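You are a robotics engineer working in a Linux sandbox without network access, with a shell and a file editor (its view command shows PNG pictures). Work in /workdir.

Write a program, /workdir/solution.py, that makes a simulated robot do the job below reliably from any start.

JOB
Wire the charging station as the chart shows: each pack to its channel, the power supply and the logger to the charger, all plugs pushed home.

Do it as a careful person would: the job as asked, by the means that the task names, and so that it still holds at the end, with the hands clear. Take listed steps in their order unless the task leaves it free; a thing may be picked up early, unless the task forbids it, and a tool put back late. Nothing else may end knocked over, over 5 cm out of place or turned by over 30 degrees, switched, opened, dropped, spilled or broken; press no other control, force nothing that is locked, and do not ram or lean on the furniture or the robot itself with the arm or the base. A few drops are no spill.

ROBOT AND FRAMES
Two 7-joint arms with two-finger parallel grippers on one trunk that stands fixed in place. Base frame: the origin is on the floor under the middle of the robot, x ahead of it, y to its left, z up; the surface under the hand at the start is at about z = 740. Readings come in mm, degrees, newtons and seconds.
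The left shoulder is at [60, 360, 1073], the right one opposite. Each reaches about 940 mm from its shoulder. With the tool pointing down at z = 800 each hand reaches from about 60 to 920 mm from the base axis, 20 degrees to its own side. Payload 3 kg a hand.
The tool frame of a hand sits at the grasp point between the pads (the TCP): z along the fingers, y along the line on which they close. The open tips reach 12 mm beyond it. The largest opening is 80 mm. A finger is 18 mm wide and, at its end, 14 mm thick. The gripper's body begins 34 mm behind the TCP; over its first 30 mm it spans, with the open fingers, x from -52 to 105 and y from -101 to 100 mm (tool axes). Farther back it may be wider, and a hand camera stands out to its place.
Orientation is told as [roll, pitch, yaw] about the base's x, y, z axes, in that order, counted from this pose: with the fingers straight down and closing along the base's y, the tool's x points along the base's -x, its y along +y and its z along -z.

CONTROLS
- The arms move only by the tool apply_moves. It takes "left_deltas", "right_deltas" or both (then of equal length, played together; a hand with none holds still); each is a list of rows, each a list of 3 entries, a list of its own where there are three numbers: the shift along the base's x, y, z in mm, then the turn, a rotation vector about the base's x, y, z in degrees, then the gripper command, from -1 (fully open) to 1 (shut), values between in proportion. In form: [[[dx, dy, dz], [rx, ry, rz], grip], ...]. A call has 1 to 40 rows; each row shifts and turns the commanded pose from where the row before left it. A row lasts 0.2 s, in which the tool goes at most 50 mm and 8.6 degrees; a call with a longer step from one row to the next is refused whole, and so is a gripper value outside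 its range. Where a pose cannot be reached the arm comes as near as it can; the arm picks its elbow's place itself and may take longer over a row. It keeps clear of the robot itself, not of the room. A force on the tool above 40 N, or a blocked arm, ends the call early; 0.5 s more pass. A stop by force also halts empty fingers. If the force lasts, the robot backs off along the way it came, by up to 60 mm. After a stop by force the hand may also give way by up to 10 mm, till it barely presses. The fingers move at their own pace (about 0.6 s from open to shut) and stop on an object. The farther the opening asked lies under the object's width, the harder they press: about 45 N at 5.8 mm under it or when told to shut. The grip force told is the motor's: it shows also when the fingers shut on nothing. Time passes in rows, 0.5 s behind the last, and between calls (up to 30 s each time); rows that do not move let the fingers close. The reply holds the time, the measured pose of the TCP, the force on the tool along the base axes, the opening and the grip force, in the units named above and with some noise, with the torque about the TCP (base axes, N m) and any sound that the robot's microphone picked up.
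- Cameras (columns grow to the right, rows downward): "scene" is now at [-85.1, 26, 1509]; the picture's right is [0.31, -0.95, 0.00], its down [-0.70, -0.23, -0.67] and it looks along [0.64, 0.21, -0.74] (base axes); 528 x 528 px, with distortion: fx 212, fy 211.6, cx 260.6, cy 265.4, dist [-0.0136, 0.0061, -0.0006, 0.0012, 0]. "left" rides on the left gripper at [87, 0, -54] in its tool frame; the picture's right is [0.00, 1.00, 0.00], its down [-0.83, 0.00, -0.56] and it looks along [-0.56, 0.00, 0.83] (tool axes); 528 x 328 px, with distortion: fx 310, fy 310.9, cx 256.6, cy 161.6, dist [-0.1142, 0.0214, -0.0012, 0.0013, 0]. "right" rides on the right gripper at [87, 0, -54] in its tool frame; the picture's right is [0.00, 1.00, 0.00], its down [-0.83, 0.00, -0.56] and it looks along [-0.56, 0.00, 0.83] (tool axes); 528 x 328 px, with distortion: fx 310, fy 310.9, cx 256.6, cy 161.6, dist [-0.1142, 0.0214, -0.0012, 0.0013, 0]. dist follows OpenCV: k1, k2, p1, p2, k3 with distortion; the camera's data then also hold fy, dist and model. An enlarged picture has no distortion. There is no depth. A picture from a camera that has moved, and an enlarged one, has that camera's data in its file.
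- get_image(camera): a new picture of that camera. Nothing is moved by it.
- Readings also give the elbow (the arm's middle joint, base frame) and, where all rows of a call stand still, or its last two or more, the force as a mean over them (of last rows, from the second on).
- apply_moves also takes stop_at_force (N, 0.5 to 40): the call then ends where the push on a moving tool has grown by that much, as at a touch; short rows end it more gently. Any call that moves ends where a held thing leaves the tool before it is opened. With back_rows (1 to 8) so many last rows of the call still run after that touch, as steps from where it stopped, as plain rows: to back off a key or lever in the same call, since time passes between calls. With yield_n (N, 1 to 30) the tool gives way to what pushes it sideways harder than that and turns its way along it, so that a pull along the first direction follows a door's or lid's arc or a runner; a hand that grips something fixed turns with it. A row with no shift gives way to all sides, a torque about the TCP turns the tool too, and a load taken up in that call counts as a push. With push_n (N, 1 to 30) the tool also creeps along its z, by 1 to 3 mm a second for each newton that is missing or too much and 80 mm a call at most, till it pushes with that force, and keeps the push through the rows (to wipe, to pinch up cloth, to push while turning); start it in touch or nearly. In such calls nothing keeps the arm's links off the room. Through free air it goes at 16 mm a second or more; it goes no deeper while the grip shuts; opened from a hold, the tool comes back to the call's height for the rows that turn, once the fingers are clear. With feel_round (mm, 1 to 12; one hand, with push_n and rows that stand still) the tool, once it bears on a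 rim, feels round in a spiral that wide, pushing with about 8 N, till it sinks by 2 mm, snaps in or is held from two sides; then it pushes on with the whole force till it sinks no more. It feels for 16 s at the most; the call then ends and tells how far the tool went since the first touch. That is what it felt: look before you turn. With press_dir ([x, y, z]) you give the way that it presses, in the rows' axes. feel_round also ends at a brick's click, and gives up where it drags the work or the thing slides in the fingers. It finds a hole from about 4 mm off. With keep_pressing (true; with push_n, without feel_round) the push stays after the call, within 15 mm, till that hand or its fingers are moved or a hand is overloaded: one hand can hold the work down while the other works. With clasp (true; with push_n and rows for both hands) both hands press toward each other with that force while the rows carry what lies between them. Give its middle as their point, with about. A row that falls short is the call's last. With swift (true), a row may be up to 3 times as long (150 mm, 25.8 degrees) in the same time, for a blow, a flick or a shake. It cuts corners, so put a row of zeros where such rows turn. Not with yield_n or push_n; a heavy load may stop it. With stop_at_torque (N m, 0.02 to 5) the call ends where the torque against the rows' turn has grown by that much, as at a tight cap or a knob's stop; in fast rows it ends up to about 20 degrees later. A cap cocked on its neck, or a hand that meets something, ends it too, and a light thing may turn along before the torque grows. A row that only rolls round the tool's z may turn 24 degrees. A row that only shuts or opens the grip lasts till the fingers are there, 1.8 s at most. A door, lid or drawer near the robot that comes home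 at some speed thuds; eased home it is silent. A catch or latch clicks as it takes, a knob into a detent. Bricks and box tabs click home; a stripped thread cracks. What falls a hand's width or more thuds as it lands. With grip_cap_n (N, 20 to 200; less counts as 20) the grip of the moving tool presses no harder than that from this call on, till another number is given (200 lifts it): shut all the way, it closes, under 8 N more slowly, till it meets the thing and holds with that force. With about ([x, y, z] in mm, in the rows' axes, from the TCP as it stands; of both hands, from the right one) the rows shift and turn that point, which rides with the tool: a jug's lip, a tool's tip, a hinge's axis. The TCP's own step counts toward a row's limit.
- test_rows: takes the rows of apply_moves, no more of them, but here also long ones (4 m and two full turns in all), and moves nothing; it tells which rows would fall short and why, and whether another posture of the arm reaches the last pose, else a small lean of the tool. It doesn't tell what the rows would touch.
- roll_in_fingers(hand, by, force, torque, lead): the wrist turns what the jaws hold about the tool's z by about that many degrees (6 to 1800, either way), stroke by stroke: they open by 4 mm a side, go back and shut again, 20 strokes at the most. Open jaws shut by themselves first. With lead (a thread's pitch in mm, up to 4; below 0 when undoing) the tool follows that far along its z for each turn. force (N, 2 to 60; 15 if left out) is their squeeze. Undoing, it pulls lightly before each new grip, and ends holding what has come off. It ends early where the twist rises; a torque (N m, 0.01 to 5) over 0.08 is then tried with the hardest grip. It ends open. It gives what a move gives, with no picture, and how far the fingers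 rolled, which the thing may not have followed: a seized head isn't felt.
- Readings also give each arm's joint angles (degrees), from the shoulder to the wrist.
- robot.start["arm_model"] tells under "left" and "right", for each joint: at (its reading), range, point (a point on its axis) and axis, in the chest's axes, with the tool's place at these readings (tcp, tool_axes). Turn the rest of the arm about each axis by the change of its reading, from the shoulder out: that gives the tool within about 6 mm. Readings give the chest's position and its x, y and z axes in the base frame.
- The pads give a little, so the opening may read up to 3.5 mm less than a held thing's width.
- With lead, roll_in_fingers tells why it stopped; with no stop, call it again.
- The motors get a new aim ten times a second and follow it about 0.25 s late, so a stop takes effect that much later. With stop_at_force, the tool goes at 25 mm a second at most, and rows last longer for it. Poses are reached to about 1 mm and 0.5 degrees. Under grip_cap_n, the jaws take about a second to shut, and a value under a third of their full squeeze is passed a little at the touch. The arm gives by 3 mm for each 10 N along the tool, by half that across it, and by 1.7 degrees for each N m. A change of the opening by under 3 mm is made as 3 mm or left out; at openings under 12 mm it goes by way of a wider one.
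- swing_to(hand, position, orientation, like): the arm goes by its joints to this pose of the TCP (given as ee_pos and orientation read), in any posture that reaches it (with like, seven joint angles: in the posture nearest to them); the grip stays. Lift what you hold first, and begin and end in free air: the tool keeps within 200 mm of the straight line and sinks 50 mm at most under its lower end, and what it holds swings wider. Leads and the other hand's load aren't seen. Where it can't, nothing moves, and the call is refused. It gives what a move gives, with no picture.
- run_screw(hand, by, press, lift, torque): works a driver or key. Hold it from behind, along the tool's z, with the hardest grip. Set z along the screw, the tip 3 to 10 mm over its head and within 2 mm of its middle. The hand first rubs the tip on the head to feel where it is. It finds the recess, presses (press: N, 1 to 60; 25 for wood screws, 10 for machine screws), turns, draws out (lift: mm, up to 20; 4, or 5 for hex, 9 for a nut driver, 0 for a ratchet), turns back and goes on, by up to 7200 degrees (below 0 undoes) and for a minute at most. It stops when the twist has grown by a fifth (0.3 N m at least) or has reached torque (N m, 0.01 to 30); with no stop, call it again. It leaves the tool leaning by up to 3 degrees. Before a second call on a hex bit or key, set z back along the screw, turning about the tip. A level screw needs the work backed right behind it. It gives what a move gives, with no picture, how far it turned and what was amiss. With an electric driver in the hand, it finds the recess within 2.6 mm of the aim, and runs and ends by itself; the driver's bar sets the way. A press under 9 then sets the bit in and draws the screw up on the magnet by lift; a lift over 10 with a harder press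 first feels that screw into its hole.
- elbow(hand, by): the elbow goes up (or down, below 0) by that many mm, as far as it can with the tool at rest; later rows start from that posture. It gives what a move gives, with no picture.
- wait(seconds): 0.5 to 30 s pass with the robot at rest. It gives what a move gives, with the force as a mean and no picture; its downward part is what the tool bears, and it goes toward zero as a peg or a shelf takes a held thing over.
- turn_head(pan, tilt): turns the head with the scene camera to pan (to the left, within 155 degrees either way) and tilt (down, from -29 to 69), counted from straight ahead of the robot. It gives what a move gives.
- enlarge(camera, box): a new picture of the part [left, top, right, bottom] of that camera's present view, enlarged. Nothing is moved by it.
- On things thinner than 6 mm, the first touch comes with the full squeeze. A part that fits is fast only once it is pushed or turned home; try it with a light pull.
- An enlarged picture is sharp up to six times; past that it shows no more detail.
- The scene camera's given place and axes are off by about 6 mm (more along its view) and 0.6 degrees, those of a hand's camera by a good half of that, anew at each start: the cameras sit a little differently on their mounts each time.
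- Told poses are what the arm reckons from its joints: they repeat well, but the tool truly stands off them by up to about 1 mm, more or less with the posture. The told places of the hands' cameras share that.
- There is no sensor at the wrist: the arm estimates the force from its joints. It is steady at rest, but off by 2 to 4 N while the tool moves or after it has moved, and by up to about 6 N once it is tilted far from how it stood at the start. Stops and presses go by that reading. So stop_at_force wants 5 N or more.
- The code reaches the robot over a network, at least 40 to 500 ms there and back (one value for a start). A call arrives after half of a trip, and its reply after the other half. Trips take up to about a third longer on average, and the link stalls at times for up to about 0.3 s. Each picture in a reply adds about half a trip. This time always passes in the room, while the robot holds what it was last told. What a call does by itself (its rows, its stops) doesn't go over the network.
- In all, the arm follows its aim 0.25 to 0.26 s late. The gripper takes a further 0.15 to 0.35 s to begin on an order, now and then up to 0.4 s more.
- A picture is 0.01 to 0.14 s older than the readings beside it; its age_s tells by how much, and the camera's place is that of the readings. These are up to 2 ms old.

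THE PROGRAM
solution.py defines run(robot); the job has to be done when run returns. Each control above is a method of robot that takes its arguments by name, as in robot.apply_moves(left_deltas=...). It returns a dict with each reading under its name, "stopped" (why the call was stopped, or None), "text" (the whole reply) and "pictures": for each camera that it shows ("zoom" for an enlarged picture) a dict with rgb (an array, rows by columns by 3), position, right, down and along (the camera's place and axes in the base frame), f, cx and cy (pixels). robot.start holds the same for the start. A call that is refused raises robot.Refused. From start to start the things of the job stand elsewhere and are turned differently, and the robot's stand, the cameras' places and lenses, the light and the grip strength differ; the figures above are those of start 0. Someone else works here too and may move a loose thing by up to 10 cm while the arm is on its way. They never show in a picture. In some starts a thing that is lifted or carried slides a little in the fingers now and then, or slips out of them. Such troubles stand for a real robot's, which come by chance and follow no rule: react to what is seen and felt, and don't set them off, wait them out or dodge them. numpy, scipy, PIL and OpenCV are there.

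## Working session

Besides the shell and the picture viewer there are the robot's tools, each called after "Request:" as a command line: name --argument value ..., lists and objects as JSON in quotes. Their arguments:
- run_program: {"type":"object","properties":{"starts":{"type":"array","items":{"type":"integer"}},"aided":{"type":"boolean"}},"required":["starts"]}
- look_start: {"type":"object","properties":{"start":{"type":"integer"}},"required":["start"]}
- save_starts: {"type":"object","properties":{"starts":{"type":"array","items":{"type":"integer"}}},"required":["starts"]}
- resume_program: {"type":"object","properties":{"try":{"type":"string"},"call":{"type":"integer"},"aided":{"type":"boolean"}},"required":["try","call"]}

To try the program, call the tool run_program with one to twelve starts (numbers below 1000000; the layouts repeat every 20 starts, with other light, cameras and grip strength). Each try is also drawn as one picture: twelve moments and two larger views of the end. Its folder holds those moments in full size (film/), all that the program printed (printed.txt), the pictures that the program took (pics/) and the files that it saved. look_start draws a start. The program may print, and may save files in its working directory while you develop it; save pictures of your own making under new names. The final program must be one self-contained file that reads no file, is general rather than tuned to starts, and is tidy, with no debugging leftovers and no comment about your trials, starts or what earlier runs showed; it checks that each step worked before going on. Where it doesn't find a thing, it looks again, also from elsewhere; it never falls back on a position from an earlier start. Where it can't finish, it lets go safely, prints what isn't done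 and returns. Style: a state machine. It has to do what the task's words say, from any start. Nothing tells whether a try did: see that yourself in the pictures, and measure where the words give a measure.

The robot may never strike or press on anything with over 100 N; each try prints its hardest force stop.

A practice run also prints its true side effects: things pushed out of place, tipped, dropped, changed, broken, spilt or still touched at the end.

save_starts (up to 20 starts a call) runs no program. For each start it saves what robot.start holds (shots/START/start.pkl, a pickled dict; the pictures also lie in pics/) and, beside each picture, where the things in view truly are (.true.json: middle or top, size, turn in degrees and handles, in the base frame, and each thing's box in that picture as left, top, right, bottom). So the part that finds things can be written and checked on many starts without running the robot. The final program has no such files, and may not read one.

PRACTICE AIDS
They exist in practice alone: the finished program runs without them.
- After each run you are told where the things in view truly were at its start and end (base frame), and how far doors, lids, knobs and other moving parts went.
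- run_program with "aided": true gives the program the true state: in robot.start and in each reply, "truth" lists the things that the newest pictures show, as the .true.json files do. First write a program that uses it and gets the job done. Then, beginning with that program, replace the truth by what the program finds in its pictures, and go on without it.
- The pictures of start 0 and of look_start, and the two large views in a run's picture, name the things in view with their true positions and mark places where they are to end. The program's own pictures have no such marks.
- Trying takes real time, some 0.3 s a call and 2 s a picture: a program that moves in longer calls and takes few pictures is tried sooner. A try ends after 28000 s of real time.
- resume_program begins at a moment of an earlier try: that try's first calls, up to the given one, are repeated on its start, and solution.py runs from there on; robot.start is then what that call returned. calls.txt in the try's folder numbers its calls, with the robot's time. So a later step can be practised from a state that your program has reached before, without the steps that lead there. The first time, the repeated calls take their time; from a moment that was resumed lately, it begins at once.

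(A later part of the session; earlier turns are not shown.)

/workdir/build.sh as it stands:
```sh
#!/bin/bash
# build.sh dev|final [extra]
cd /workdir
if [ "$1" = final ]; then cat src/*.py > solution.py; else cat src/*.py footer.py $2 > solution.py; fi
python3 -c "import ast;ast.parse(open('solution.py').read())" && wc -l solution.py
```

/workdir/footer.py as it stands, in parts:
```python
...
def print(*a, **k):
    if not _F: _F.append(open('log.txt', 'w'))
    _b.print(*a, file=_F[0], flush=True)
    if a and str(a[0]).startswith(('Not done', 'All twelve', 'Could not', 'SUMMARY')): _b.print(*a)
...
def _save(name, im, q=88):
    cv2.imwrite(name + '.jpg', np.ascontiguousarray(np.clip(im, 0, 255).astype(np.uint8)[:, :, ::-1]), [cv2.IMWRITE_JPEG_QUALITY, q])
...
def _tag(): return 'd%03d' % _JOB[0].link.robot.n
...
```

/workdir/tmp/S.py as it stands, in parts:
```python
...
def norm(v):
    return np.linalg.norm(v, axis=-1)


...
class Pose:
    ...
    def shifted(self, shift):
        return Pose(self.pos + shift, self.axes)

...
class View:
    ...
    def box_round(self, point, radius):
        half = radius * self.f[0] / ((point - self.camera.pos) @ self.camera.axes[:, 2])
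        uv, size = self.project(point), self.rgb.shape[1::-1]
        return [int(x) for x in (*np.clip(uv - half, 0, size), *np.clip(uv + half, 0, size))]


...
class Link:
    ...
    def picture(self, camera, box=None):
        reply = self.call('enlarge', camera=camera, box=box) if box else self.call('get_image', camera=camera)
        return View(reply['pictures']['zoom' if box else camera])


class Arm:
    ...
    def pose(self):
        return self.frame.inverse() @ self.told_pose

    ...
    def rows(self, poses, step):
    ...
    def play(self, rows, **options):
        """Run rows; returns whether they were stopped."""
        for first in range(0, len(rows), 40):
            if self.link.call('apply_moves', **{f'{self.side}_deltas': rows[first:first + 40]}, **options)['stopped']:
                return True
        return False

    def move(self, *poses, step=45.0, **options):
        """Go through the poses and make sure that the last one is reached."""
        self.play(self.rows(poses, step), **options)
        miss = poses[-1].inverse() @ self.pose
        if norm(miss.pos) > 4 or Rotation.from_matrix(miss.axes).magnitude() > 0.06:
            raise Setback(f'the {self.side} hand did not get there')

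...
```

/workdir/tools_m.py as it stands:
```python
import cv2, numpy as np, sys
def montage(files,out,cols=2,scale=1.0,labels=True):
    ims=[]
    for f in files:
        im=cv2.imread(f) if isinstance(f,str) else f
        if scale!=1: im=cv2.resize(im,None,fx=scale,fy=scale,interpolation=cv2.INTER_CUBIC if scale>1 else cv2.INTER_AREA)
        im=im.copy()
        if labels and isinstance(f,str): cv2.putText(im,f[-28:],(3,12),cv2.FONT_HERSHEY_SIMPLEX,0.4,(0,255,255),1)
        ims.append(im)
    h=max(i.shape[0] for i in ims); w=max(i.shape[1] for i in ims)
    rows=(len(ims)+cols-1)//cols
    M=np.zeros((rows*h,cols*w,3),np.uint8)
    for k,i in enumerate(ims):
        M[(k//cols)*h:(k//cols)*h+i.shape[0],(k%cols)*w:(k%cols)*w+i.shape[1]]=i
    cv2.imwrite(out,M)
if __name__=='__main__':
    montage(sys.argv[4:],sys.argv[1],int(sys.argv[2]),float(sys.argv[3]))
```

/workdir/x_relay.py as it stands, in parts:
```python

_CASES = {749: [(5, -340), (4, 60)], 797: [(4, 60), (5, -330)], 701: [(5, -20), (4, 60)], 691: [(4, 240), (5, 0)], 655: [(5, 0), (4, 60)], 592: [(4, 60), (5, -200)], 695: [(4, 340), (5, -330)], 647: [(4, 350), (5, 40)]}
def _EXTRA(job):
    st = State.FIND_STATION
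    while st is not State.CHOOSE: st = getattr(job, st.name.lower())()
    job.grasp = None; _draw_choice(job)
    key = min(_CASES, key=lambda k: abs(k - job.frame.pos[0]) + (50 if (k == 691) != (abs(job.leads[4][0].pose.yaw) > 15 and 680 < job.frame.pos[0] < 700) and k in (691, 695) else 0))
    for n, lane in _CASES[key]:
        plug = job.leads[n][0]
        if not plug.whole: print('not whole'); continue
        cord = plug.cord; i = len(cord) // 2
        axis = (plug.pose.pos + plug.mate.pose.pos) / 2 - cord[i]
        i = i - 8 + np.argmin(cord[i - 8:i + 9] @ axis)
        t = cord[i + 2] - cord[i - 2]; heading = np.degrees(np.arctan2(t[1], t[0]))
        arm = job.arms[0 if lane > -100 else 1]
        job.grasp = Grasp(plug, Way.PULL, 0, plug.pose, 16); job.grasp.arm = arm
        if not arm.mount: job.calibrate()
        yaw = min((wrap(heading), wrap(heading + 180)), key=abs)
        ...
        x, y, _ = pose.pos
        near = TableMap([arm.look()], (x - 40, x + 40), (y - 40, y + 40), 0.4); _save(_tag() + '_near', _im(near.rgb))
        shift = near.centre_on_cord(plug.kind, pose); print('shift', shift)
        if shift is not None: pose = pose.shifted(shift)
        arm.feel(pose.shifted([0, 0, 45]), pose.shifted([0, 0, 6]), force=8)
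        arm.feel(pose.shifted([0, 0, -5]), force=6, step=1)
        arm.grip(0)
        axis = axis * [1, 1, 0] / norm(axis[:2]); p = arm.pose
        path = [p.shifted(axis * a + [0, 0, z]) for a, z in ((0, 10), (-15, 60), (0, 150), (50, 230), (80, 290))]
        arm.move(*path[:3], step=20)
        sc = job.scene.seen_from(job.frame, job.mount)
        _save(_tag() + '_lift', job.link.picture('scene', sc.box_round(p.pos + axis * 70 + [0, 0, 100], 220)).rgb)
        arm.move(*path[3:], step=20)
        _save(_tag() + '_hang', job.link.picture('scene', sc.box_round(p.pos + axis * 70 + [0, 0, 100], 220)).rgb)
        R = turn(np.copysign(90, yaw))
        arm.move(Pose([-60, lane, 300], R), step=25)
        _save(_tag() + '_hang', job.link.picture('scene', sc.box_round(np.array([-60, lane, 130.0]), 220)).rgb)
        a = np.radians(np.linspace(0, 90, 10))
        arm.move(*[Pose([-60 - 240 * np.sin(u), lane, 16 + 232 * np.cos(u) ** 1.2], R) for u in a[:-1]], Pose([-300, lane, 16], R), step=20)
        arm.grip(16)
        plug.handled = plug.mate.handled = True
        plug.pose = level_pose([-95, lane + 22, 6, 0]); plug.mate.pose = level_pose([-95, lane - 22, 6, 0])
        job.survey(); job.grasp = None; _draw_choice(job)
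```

Request:
run_program --starts '[20,21,22,34]'

```text
start 20: the program ran to its end; ended at 96 s after 68 calls; force stops 0; side effects: none; picture: runs/010_start20/film.png
truly, at the start (base frame, mm): black power lead middle [603.0, 141.0, 743.0]; black power plug middle [709.0, 198.0, 746.0], turned -67.0 degrees; black power plug middle [728.0, 154.0, 746.0], turned -67.0 degrees; red charging lead middle [580.0, 466.0, 743.0]; yellow charging plug middle [687.0, 526.0, 746.0], turned -72.0 degrees; yellow charging plug middle [702.0, 480.0, 746.0], turned -72.0 degrees; red charging lead middle [608.0, 318.0, 743.0]; yellow charging plug middle [690.0, 409.0, 746.0], turned -53.0 degrees; yellow charging plug middle [719.0, 370.0, 746.0], turned -53.0 degrees; red charging lead middle [532.0, 33.0, 743.0]; yellow charging plug middle [655.0, 35.0, 746.0], turned -99.0 degrees; yellow charging plug middle [646.0, -12.0, 746.0], turned -98.0 degrees; red charging lead middle [600.0, -63.0, 743.0]; yellow charging plug middle [719.0, -34.0, 746.0], turned -88.0 degrees; yellow charging plug middle [721.0, -82.0, 746.0], turned -88.0 degrees; white data lead middle [569.0, 63.0, 744.0]
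truly, at the end (base frame, mm): black power lead middle [534.0, 240.0, 744.0]; black power plug middle [659.0, 224.0, 746.0], turned -73.0 degrees; red charging lead middle [580.0, 466.0, 743.0]; yellow charging plug middle [687.0, 526.0, 746.0], turned -72.0 degrees; yellow charging plug middle [702.0, 480.0, 746.0], turned -72.0 degrees; red charging lead middle [608.0, 318.0, 743.0]; yellow charging plug middle [690.0, 409.0, 746.0], turned -53.0 degrees; yellow charging plug middle [719.0, 370.0, 746.0], turned -53.0 degrees; red charging lead middle [529.0, 29.0, 743.0]; yellow charging plug middle [640.0, 14.0, 746.0], turned -116.0 degrees; yellow charging plug middle [651.0, -13.0, 746.0], turned -99.0 degrees; red charging lead middle [600.0, -63.0, 743.0]; yellow charging plug middle [719.0, -34.0, 746.0], turned -88.0 degrees; yellow charging plug middle [721.0, -82.0, 746.0], turned -88.0 degrees; white data lead middle [531.0, -164.0, 743.0]; white data plug middle [650.0, -132.0, 746.0], turned -97.0 degrees

start 21: the program ran to its end; ended at 71 s after 40 calls; force stops 0; side effects: none; picture: runs/010_start21/film.png
truly, at the start (base frame, mm): black power lead middle [603.0, 318.0, 745.0]; black power plug middle [722.0, 286.0, 746.0], turned -116.0 degrees; black power plug middle [699.0, 241.0, 746.0], turned -118.0 degrees; red charging lead middle [543.0, 492.0, 743.0]; yellow charging plug middle [666.0, 485.0, 746.0], turned -104.0 degrees; yellow charging plug middle [654.0, 438.0, 746.0], turned -104.0 degrees; red charging lead middle [643.0, 313.0, 743.0]; yellow charging plug middle [749.0, 375.0, 746.0], turned -71.0 degrees; yellow charging plug middle [764.0, 330.0, 746.0], turned -70.0 degrees; red charging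 lead middle [584.0, 32.0, 743.0]; yellow charging plug middle [706.0, 28.0, 746.0], turned -103.0 degrees; yellow charging plug middle [696.0, -19.0, 746.0], turned -103.0 degrees; red charging lead middle [615.0, -128.0, 743.0]; yellow charging plug middle [731.0, -90.0, 746.0], turned -83.0 degrees; yellow charging plug middle [737.0, -137.0, 746.0], turned -83.0 degrees; white data lead middle [657.0, 144.0, 743.0]
truly, at the end (base frame, mm): black power lead middle [582.0, 236.0, 743.0]; black power plug middle [704.0, 208.0, 746.0], turned -86.0 degrees; red charging lead middle [543.0, 492.0, 743.0]; yellow charging plug middle [666.0, 485.0, 746.0], turned -104.0 degrees; yellow charging plug middle [654.0, 438.0, 746.0], turned -104.0 degrees; red charging lead middle [758.0, 222.0, 769.0]; yellow charging plug middle [743.0, 356.0, 751.0], turned -100.0 degrees; yellow charging plug middle [745.0, 320.0, 748.0], turned 141.0 degrees; red charging lead middle [584.0, 32.0, 743.0]; yellow charging plug middle [706.0, 28.0, 746.0], turned -103.0 degrees; yellow charging plug middle [696.0, -19.0, 746.0], turned -103.0 degrees; red charging lead middle [615.0, -128.0, 743.0]; yellow charging plug middle [731.0, -90.0, 746.0], turned -83.0 degrees; yellow charging plug middle [737.0, -137.0, 746.0], turned -83.0 degrees; white data lead middle [657.0, 144.0, 743.0]; white data plug middle [780.0, 159.0, 746.0], turned -94.0 degrees

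start 22: the program ran to its end; ended at 84 s after 56 calls; force stops 0; side effects: none; picture: runs/010_start22/film.png
truly, at the start (base frame, mm): black power lead middle [470.0, 127.0, 743.0]; black power plug middle [573.0, 195.0, 746.0], turned -68.0 degrees; black power plug middle [591.0, 150.0, 746.0], turned -68.0 degrees; red charging lead middle [483.0, 373.0, 743.0]; yellow charging plug middle [604.0, 396.0, 746.0], turned -91.0 degrees; yellow charging plug middle [603.0, 348.0, 746.0], turned -91.0 degrees; red charging lead middle [521.0, 250.0, 743.0]; yellow charging plug middle [630.0, 306.0, 746.0], turned -74.0 degrees; yellow charging plug middle [644.0, 260.0, 746.0], turned -74.0 degrees; red charging lead middle [452.0, -8.0, 745.0]; yellow charging plug middle [578.0, -3.0, 746.0], turned -98.0 degrees; yellow charging plug middle [565.0, -51.0, 746.0], turned -95.0 degrees; red charging lead middle [508.0, -152.0, 743.0]; yellow charging plug middle [630.0, -133.0, 746.0], turned -92.0 degrees; yellow charging plug middle [628.0, -181.0, 746.0], turned -92.0 degrees; white data lead middle [531.0, -16.0, 743.0]
truly, at the end (base frame, mm): black power lead middle [470.0, 127.0, 743.0]; black power plug middle [573.0, 195.0, 746.0], turned -68.0 degrees; black power plug middle [591.0, 150.0, 746.0], turned -68.0 degrees; red charging lead middle [483.0, 373.0, 743.0]; yellow charging plug middle [604.0, 396.0, 746.0], turned -91.0 degrees; yellow charging plug middle [603.0, 348.0, 746.0], turned -91.0 degrees; red charging lead middle [521.0, 250.0, 743.0]; yellow charging plug middle [630.0, 306.0, 746.0], turned -74.0 degrees; red charging lead middle [466.0, 116.0, 747.0]; yellow charging plug middle [585.0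, 35.0, 747.0], turned -130.0 degrees; yellow charging plug middle [498.0, 22.0, 748.0], turned -128.0 degrees; red charging lead middle [508.0, -152.0, 743.0]; yellow charging plug middle [630.0, -133.0, 746.0], turned -92.0 degrees; yellow charging plug middle [628.0, -181.0, 746.0], turned -92.0 degrees; white data lead middle [530.0, -17.0, 743.0]; white data plug middle [651.0, 33.0, 746.0], turned -80.0 degrees

start 34: the program ran to its end; ended at 83 s after 56 calls; force stops 0; side effects: none; picture: runs/010_start34/film.png
truly, at the start (base frame, mm): black power lead middle [477.0, 322.0, 743.0]; black power plug middle [600.0, 319.0, 746.0], turned -103.0 degrees; black power plug middle [590.0, 272.0, 746.0], turned -103.0 degrees; red charging lead middle [493.0, 601.0, 743.0]; yellow charging plug middle [612.0, 570.0, 746.0], turned -116.0 degrees; yellow charging plug middle [591.0, 526.0, 746.0], turned -116.0 degrees; red charging lead middle [491.0, 440.0, 743.0]; yellow charging plug middle [613.0, 455.0, 746.0], turned -94.0 degrees; yellow charging plug middle [609.0, 408.0, 746.0], turned -94.0 degrees; red charging lead middle [476.0, 75.0, 744.0]; yellow charging plug middle [597.0, 76.0, 746.0], turned -103.0 degrees; yellow charging plug middle [591.0, 28.0, 746.0], turned -103.0 degrees; red charging lead middle [382.0, -72.0, 743.0]; yellow charging plug middle [497.0, -30.0, 746.0], turned -81.0 degrees; yellow charging plug middle [505.0, -77.0, 746.0], turned -81.0 degrees; white data lead middle [442.0, 100.0, 743.0]
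truly, at the end (base frame, mm): black power lead middle [432.0, 286.0, 744.0]; black power plug middle [552.0, 326.0, 746.0], turned -91.0 degrees; black power plug middle [553.0, 249.0, 746.0], turned -89.0 degrees; red charging lead middle [493.0, 601.0, 743.0]; yellow charging plug middle [612.0, 570.0, 746.0], turned -116.0 degrees; yellow charging plug middle [591.0, 526.0, 746.0], turned -116.0 degrees; red charging lead middle [491.0, 440.0, 743.0]; yellow charging plug middle [613.0, 455.0, 746.0], turned -94.0 degrees; yellow charging plug middle [609.0, 408.0, 746.0], turned -94.0 degrees; red charging lead middle [462.0, 70.0, 756.0]; yellow charging plug middle [582.0, 78.0, 748.0], turned -154.0 degrees; yellow charging plug middle [578.0, 46.0, 748.0], turned -13.0 degrees; red charging lead middle [382.0, -72.0, 743.0]; yellow charging plug middle [497.0, -30.0, 746.0], turned -81.0 degrees; yellow charging plug middle [505.0, -77.0, 746.0], turned -81.0 degrees; white data lead middle [426.0, 221.0, 743.0]
```

```bash
cd /workdir/runs; for s in 20 21 22 34; do echo == $s; grep -E -A14 'pinch|not whole' 010_start$s/log.txt | grep -E 'pinch|whole|shift|stopped|w [0-9]\.' | cut -c1-150 | head -12; done; python3 ../tools_m.py ../tmp/a.png 3 0.66 010_start20/d*survey.jpg 010_start34/d*survey.jpg 010_start21/d*survey.jpg 010_start22/d*survey.jpg; python3 ../tools_m.py ../tmp/b.png 6 0.55 010_start{20,21,22,34}/d*_{lift,hang}.jpg
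```

```text
== 20
pinch [-260.6 -139.2   12.4] -74.50000000000034 49 100
shift [-2.9 -0.8 -0. ]
   c24 t28.5 r n12 [-263.9 -139.7   16.2] y-75 p0.2 w 15.6 F [-0.6, -0.3, 0.4] {'stop_at_force': 6} stopped in row 5 (right hand): the force on the to
   c25 t29.9 r n2 [-263.9 -139.7   16.2] y-75 p0.2 w 2.9 F [-0.6, -0.2, 0.1]   
   c26 t32.5 r n10 [-264.6 -139.7  166.4] y-74 p-0.2 w 2.9 F [-0.3, 1.2, 0.5]   
   c28 t35.1 r n10 [-188.5 -112.9  305.6] y-75 p0.3 w 2.9 F [0.9, -1.1, 0.2]   
   c30 t38.2 r n12 [ -59.8 -338.9  300.6] y-90 p-0.3 w 2.9 F [-1.0, 0.8, 0.1]   
   c32 t44.7 r n29 [-300.  -339.9   16.1] y-90 p0.2 w 2.9 F [-0.5, 0.0, 0.6]   
pinch [-232.5  -56.1   12.4] -78.91475318828971 49 102
shift [-1.5 -0.3 -0. ]
   c56 t75.6 l n13 [-233.6  -56.4   11.3] y-79 p-0.0 w 16.3 F [1.5, -0.7, 0.1] {'stop_at_force': 6} stopped in row 13 (left hand): the force on the to
   c57 t77.0 l n2 [-233.5  -56.4   11.4] y-79 p-0.0 w 2.5 F [1.4, -0.9, -0.1]   
== 21
pinch [-275.   185.5   12.4] 57.99999999999932 50 101
shift [-0.4  0.3  0. ]
   c28 t45.4 l n12 [-275.3  186.3   12.7] y58 p0.2 w 16.3 F [-0.5, -0.6, 3.4] {'stop_at_force': 6} stopped in row 9 (left hand): the force on the tool
   c29 t47.2 l n2 [-275.3  186.3   12.6] y58 p0.2 w 2.4 F [-0.3, -0.7, 3.4]   
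   c30 t50.1 l n10 [-275.   186.4  162.7] y58 p0.2 w 2.2 F [0.1, 0.1, 0.8]   
   c32 t53.7 l n10 [-204.1  148.   302.3] y58 p0.1 w 2.2 F [-1.2, -0.4, 2.0]   
   c34 t56.9 l n8 [-60.   59.8 300.3] y90 p0.2 w 2.2 F [-0.1, 1.0, -0.2]   
   c36 t64.2 l n29 [-301.2   60.1   16.1] y90 p-0.4 w 1.9 F [-0.2, -1.3, 1.2]   
not whole
== 22
pinch [-256.5 -159.2   12.4] -74.52188474778715 51 102
shift [0.5 0.1 0. ]
   c28 t30.7 l n13 [-256.1 -159.2   17.8] y-75 p0.1 w 15.7 F [-2.3, 0.5, 3.2] {'stop_at_force': 6} stopped in row 7 (left hand): the force on the tool
   c29 t34.2 l n2 [-256.  -159.3   18.2] y-75 p-0.0 w 1.5 F [-2.1, 0.3, 3.4]   
   c30 t36.8 l n10 [-256.4 -158.6  167. ] y-75 p-0.1 w 1.3 F [-0.7, -0.1, -2.4]   
   c32 t39.4 l n10 [-177.4 -143.9  308.1] y-75 p-0.1 w 1.4 F [-1.3, -0.3, -1.0]   
   c34 t41.7 l n8 [-59.8 -20.4 299. ] y-90 p-0.0 w 1.3 F [-0.5, -0.2, -1.9]   
   c36 t48.1 l n29 [-300.3  -19.8   16.9] y-90 p0.3 w 1.3 F [-0.5, -1.1, 1.8]   
pinch [-315.1  -29.2   12.4] -73.99999999999892 51 102
shift [2.4 0.7 0. ]
   c44 t63.8 l n13 [-312.3  -28.7   17.1] y-74 p0.1 w 16.2 F [-2.0, 1.3, 1.6] {'stop_at_force': 6} stopped in row 7 (left hand): the force on the tool
   c45 t65.0 l n2 [-312.1  -28.8   17.1] y-74 p0.1 w 0.0 F [-1.0, 0.9, 1.8]   
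== 34
pinch [-285.3 -166.1   12.4] -61.49999999999933 50 101
shift [-0.9 -0.5 -0. ]
   c28 t30.7 l n12 [-286.  -167.1   12.2] y-61 p0.2 w 16.1 F [1.0, 0.6, 0.0] {'stop_at_force': 6} stopped in row 8 (left hand): the force on the tool 
   c29 t32.0 l n2 [-286.  -167.1   12.2] y-61 p0.2 w 2.7 F [0.8, 0.9, 0.0]   
   c30 t34.6 l n10 [-286.  -166.9  162.4] y-61 p-0.0 w 2.5 F [1.0, 0.3, -0.9]   
   c32 t37.2 l n10 [-215.5 -129.4  302.6] y-61 p-0.0 w 2.5 F [0.9, 1.5, 0.5]   
   c34 t39.9 l n10 [-59.6   0.6 299.6] y-90 p0.2 w 2.5 F [0.7, 0.3, -0.2]   
   c36 t46.4 l n29 [-299.6    0.    15.9] y-90 p-0.0 w 2.5 F [1.0, 0.6, 0.9]   
pinch [-259.2  116.    12.4] 82.50000000000023 50 101
shift [-0.5  0.1  0. ]
   c44 t62.5 l n12 [-259.5  115.9   12.3] y82 p-0.0 w 15.6 F [0.1, 1.0, 0.8] {'stop_at_force': 6} stopped in row 9 (left hand): the force on the tool 
   c45 t63.9 l n2 [-259.5  115.9   12.3] y82 p-0.0 w 2.7 F [-0.2, 1.2, 0.6]   
```

View /workdir/tmp/a.png

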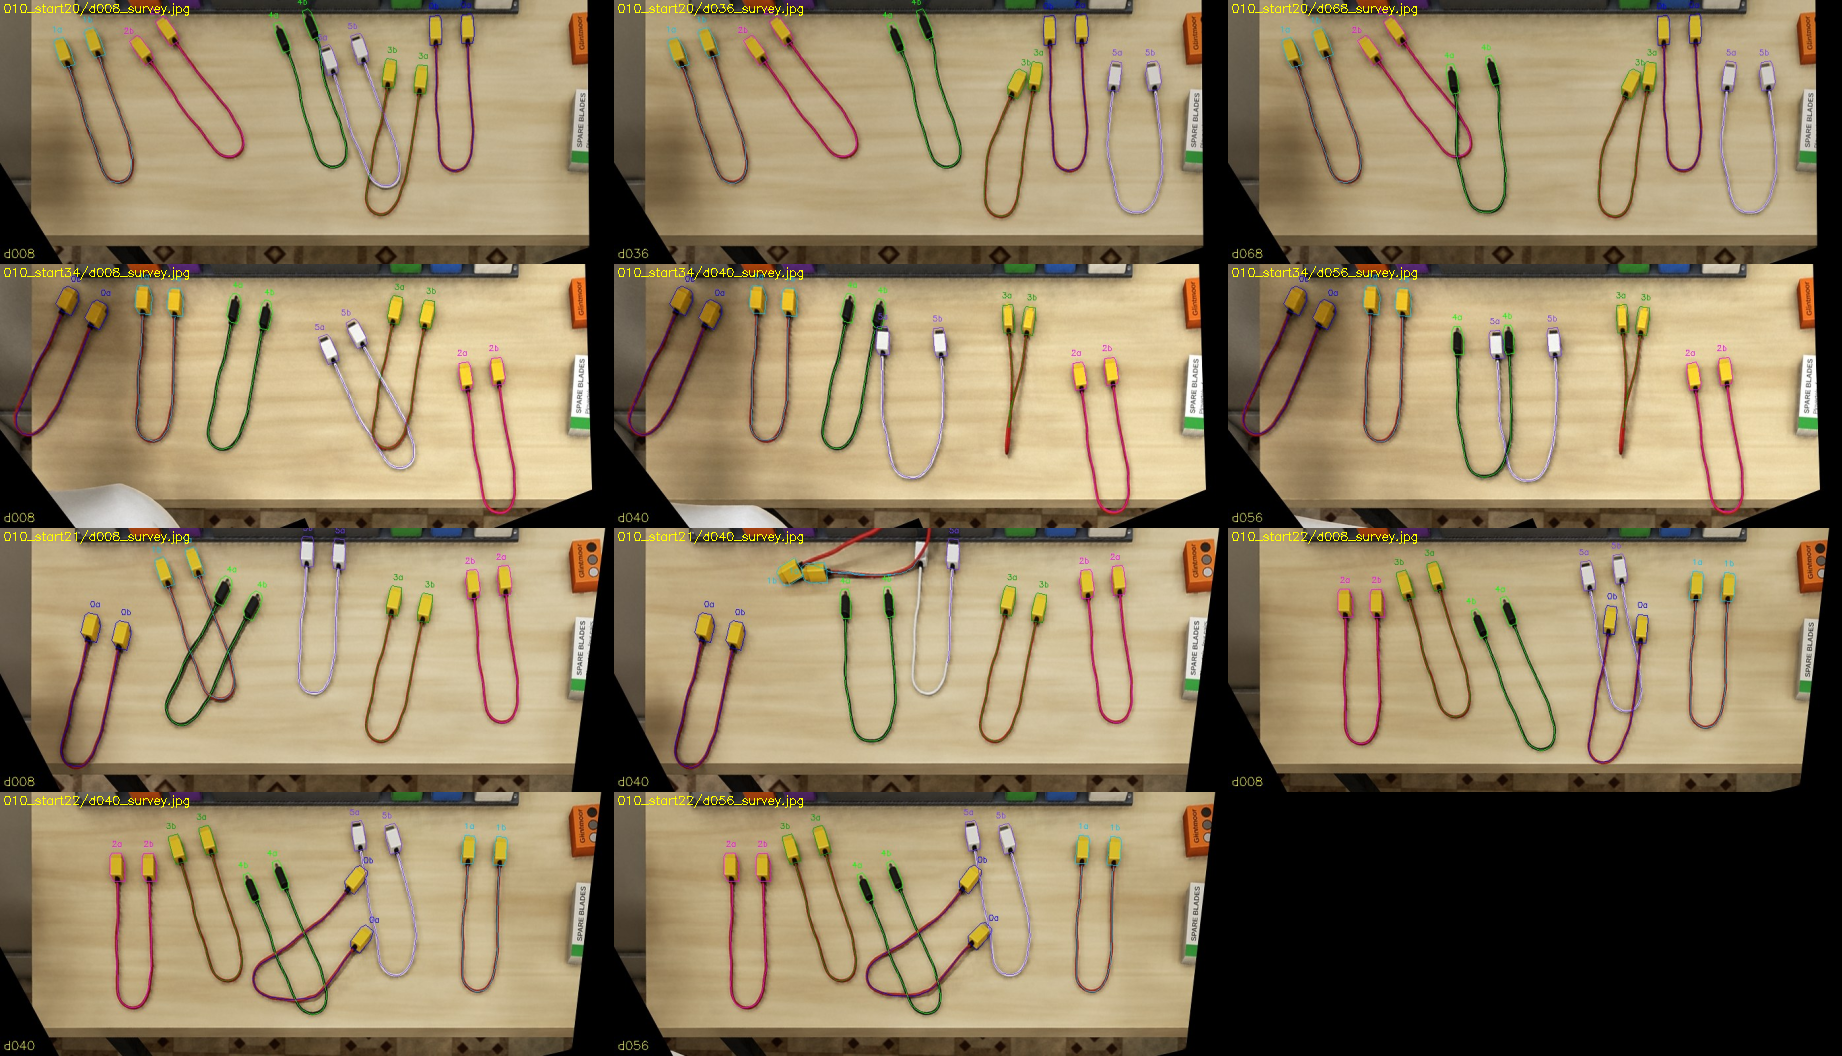

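View /workdir/tmp/b.png

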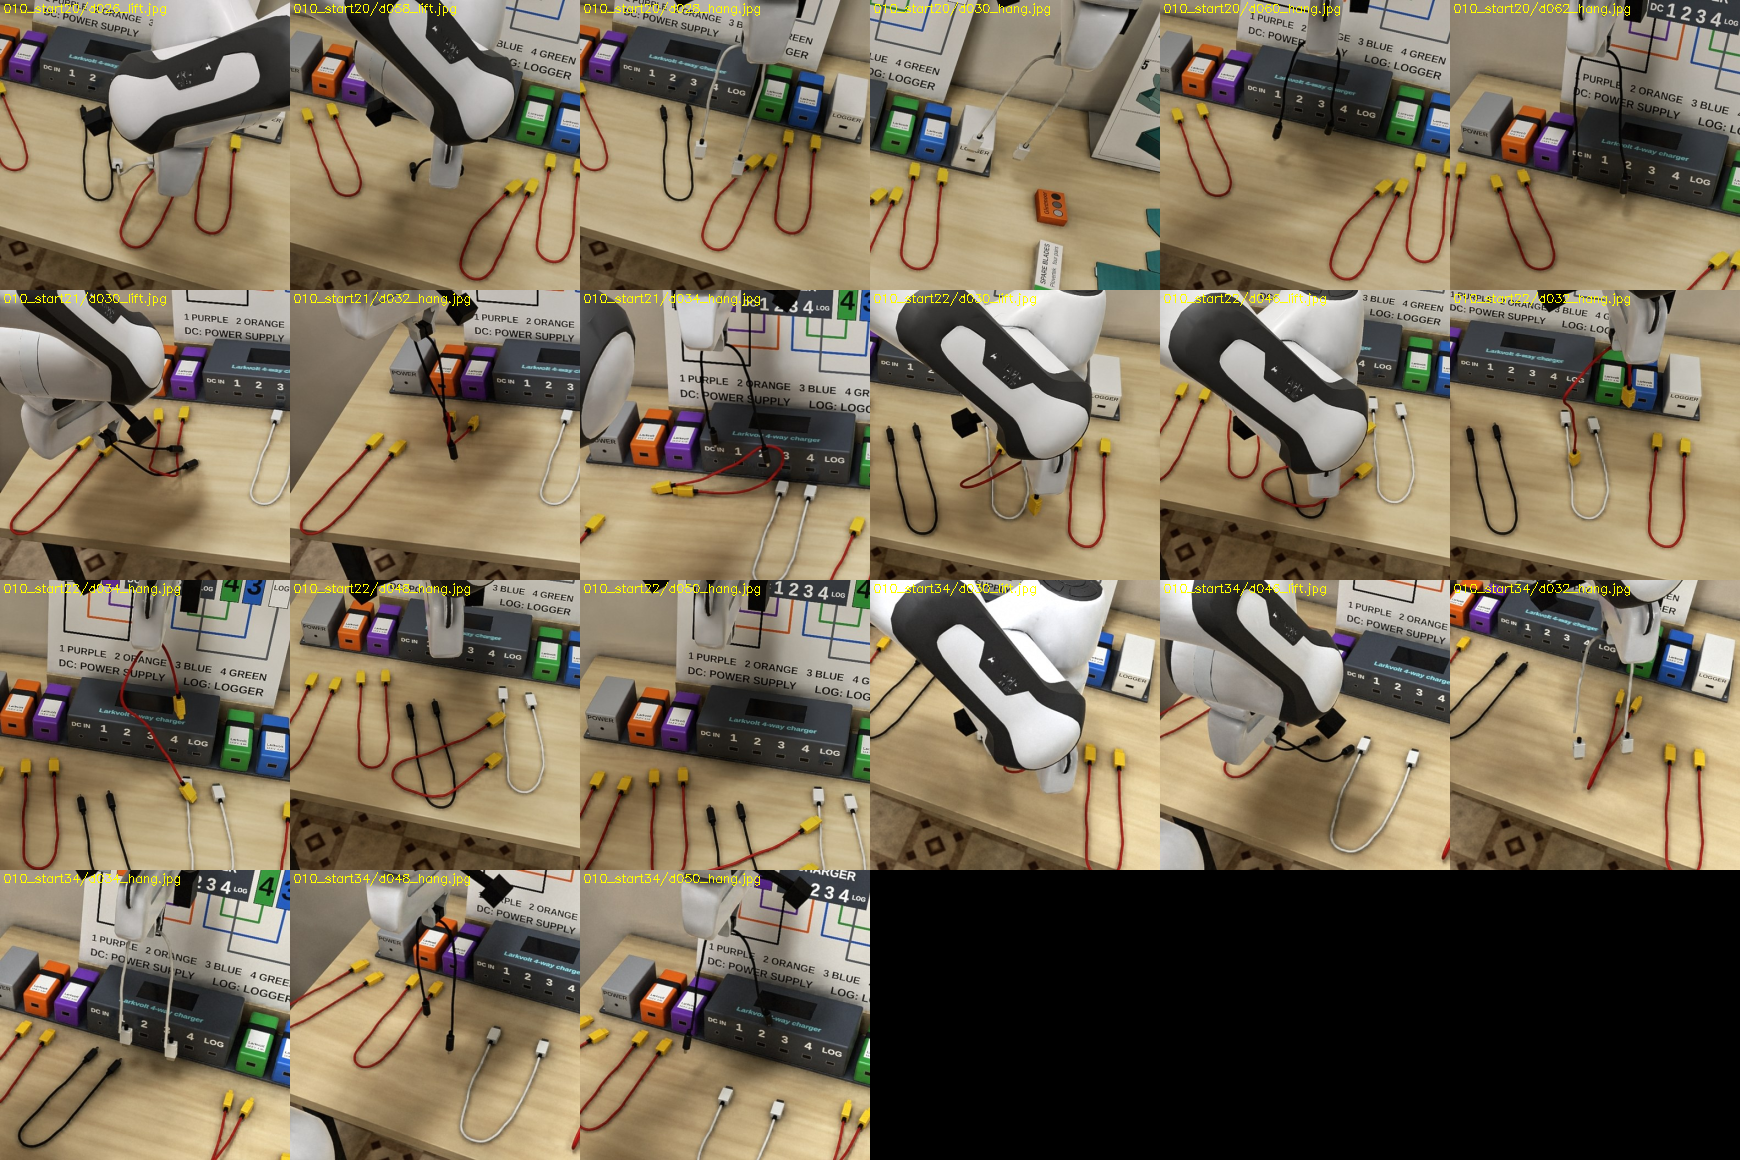

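```bash
cd /workdir; python3 - <<'E'
s=open('x_relay.py').read()
s=s.replace("_CASES = {749: [(5, -340), (4, 60)], 797: [(4, 60), (5, -330)], 701: [(5, -20), (4, 60)], 691: [(4, 240), (5, 0)], 655: [(5, 0), (4, 60)], 592: [(4, 60), (5, -200)], 695: [(4, 340), (5, -330)], 647: [(4, 350), (5, 40)]}",
"_CASES = {749: [(5, -340)], 797: [(4, 60)], 691: [(4, 220)], 655: [(5, 0)], 578: [(4, 340)], 695: [(5, -330)], 647: [('y', 350)], 686: [('y', 350)]}")
s=s.replace("""    key = min(_CASES, key=lambda k: abs(k - job.frame.pos[0]) + (50 if (k == 691) != (abs(job.leads[4][0].pose.yaw) > 15 and 680 < job.frame.pos[0] < 700) and k in (691, 695) else 0))
""","""    key = min(_CASES, key=lambda k: abs(k - job.frame.pos[0]))
    if 680 < job.frame.pos[0] < 700: key = 691 if job.leads[4][0].pose.yaw < -15 else 695 if job.leads[5][0].pose.yaw < -25 else 686
""")
s=s.replace("""        plug = job.leads[n][0]
""","""        if n == 'y': n = min(range(4), key=lambda k: abs(job.leads[k][0].pose.pos[1] - (115 if key == 647 else 260)))
        plug = job.leads[n][0]
""")
s=s.replace("""        path = [p.shifted(axis * a + [0, 0, z]) for a, z in ((0, 10), (-15, 60), (0, 150), (50, 230), (80, 290))]
        arm.move(*path[:3], step=20)
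""","""        others = np.vstack([q.cord for q in job.plugs if q.cord is not None and q not in (plug, plug.mate)])
        close = norm(cord[:, None, :2] - others[:, :2]).min(1) < 3
        idx = np.nonzero(close)[0]; d = 4 * np.minimum(idx, len(cord) - 1 - idx).max() + 60; print('pull', d)
        path = [p.shifted(axis * a + [0, 0, z]) for a, z in ((0, 4), (-d / 2, 8), (-d, 30), (-d, 160), (-d + 80, 290))]
        try: arm.move(*path[:3], step=40)
        except Setback as e: print(e)
""")
s=s.replace("""        _save(_tag() + '_hang', job.link.picture('scene', sc.box_round(np.array([-60, lane, 130.0]), 220)).rgb)
""","")
s=s.replace("arm.move(*path[3:], step=20)","arm.play(arm.rows(path[3:], 20))")
open('x_relay.py','w').write(s)
E
./build.sh dev x_relay.py
```

```text
1559 solution.py
```

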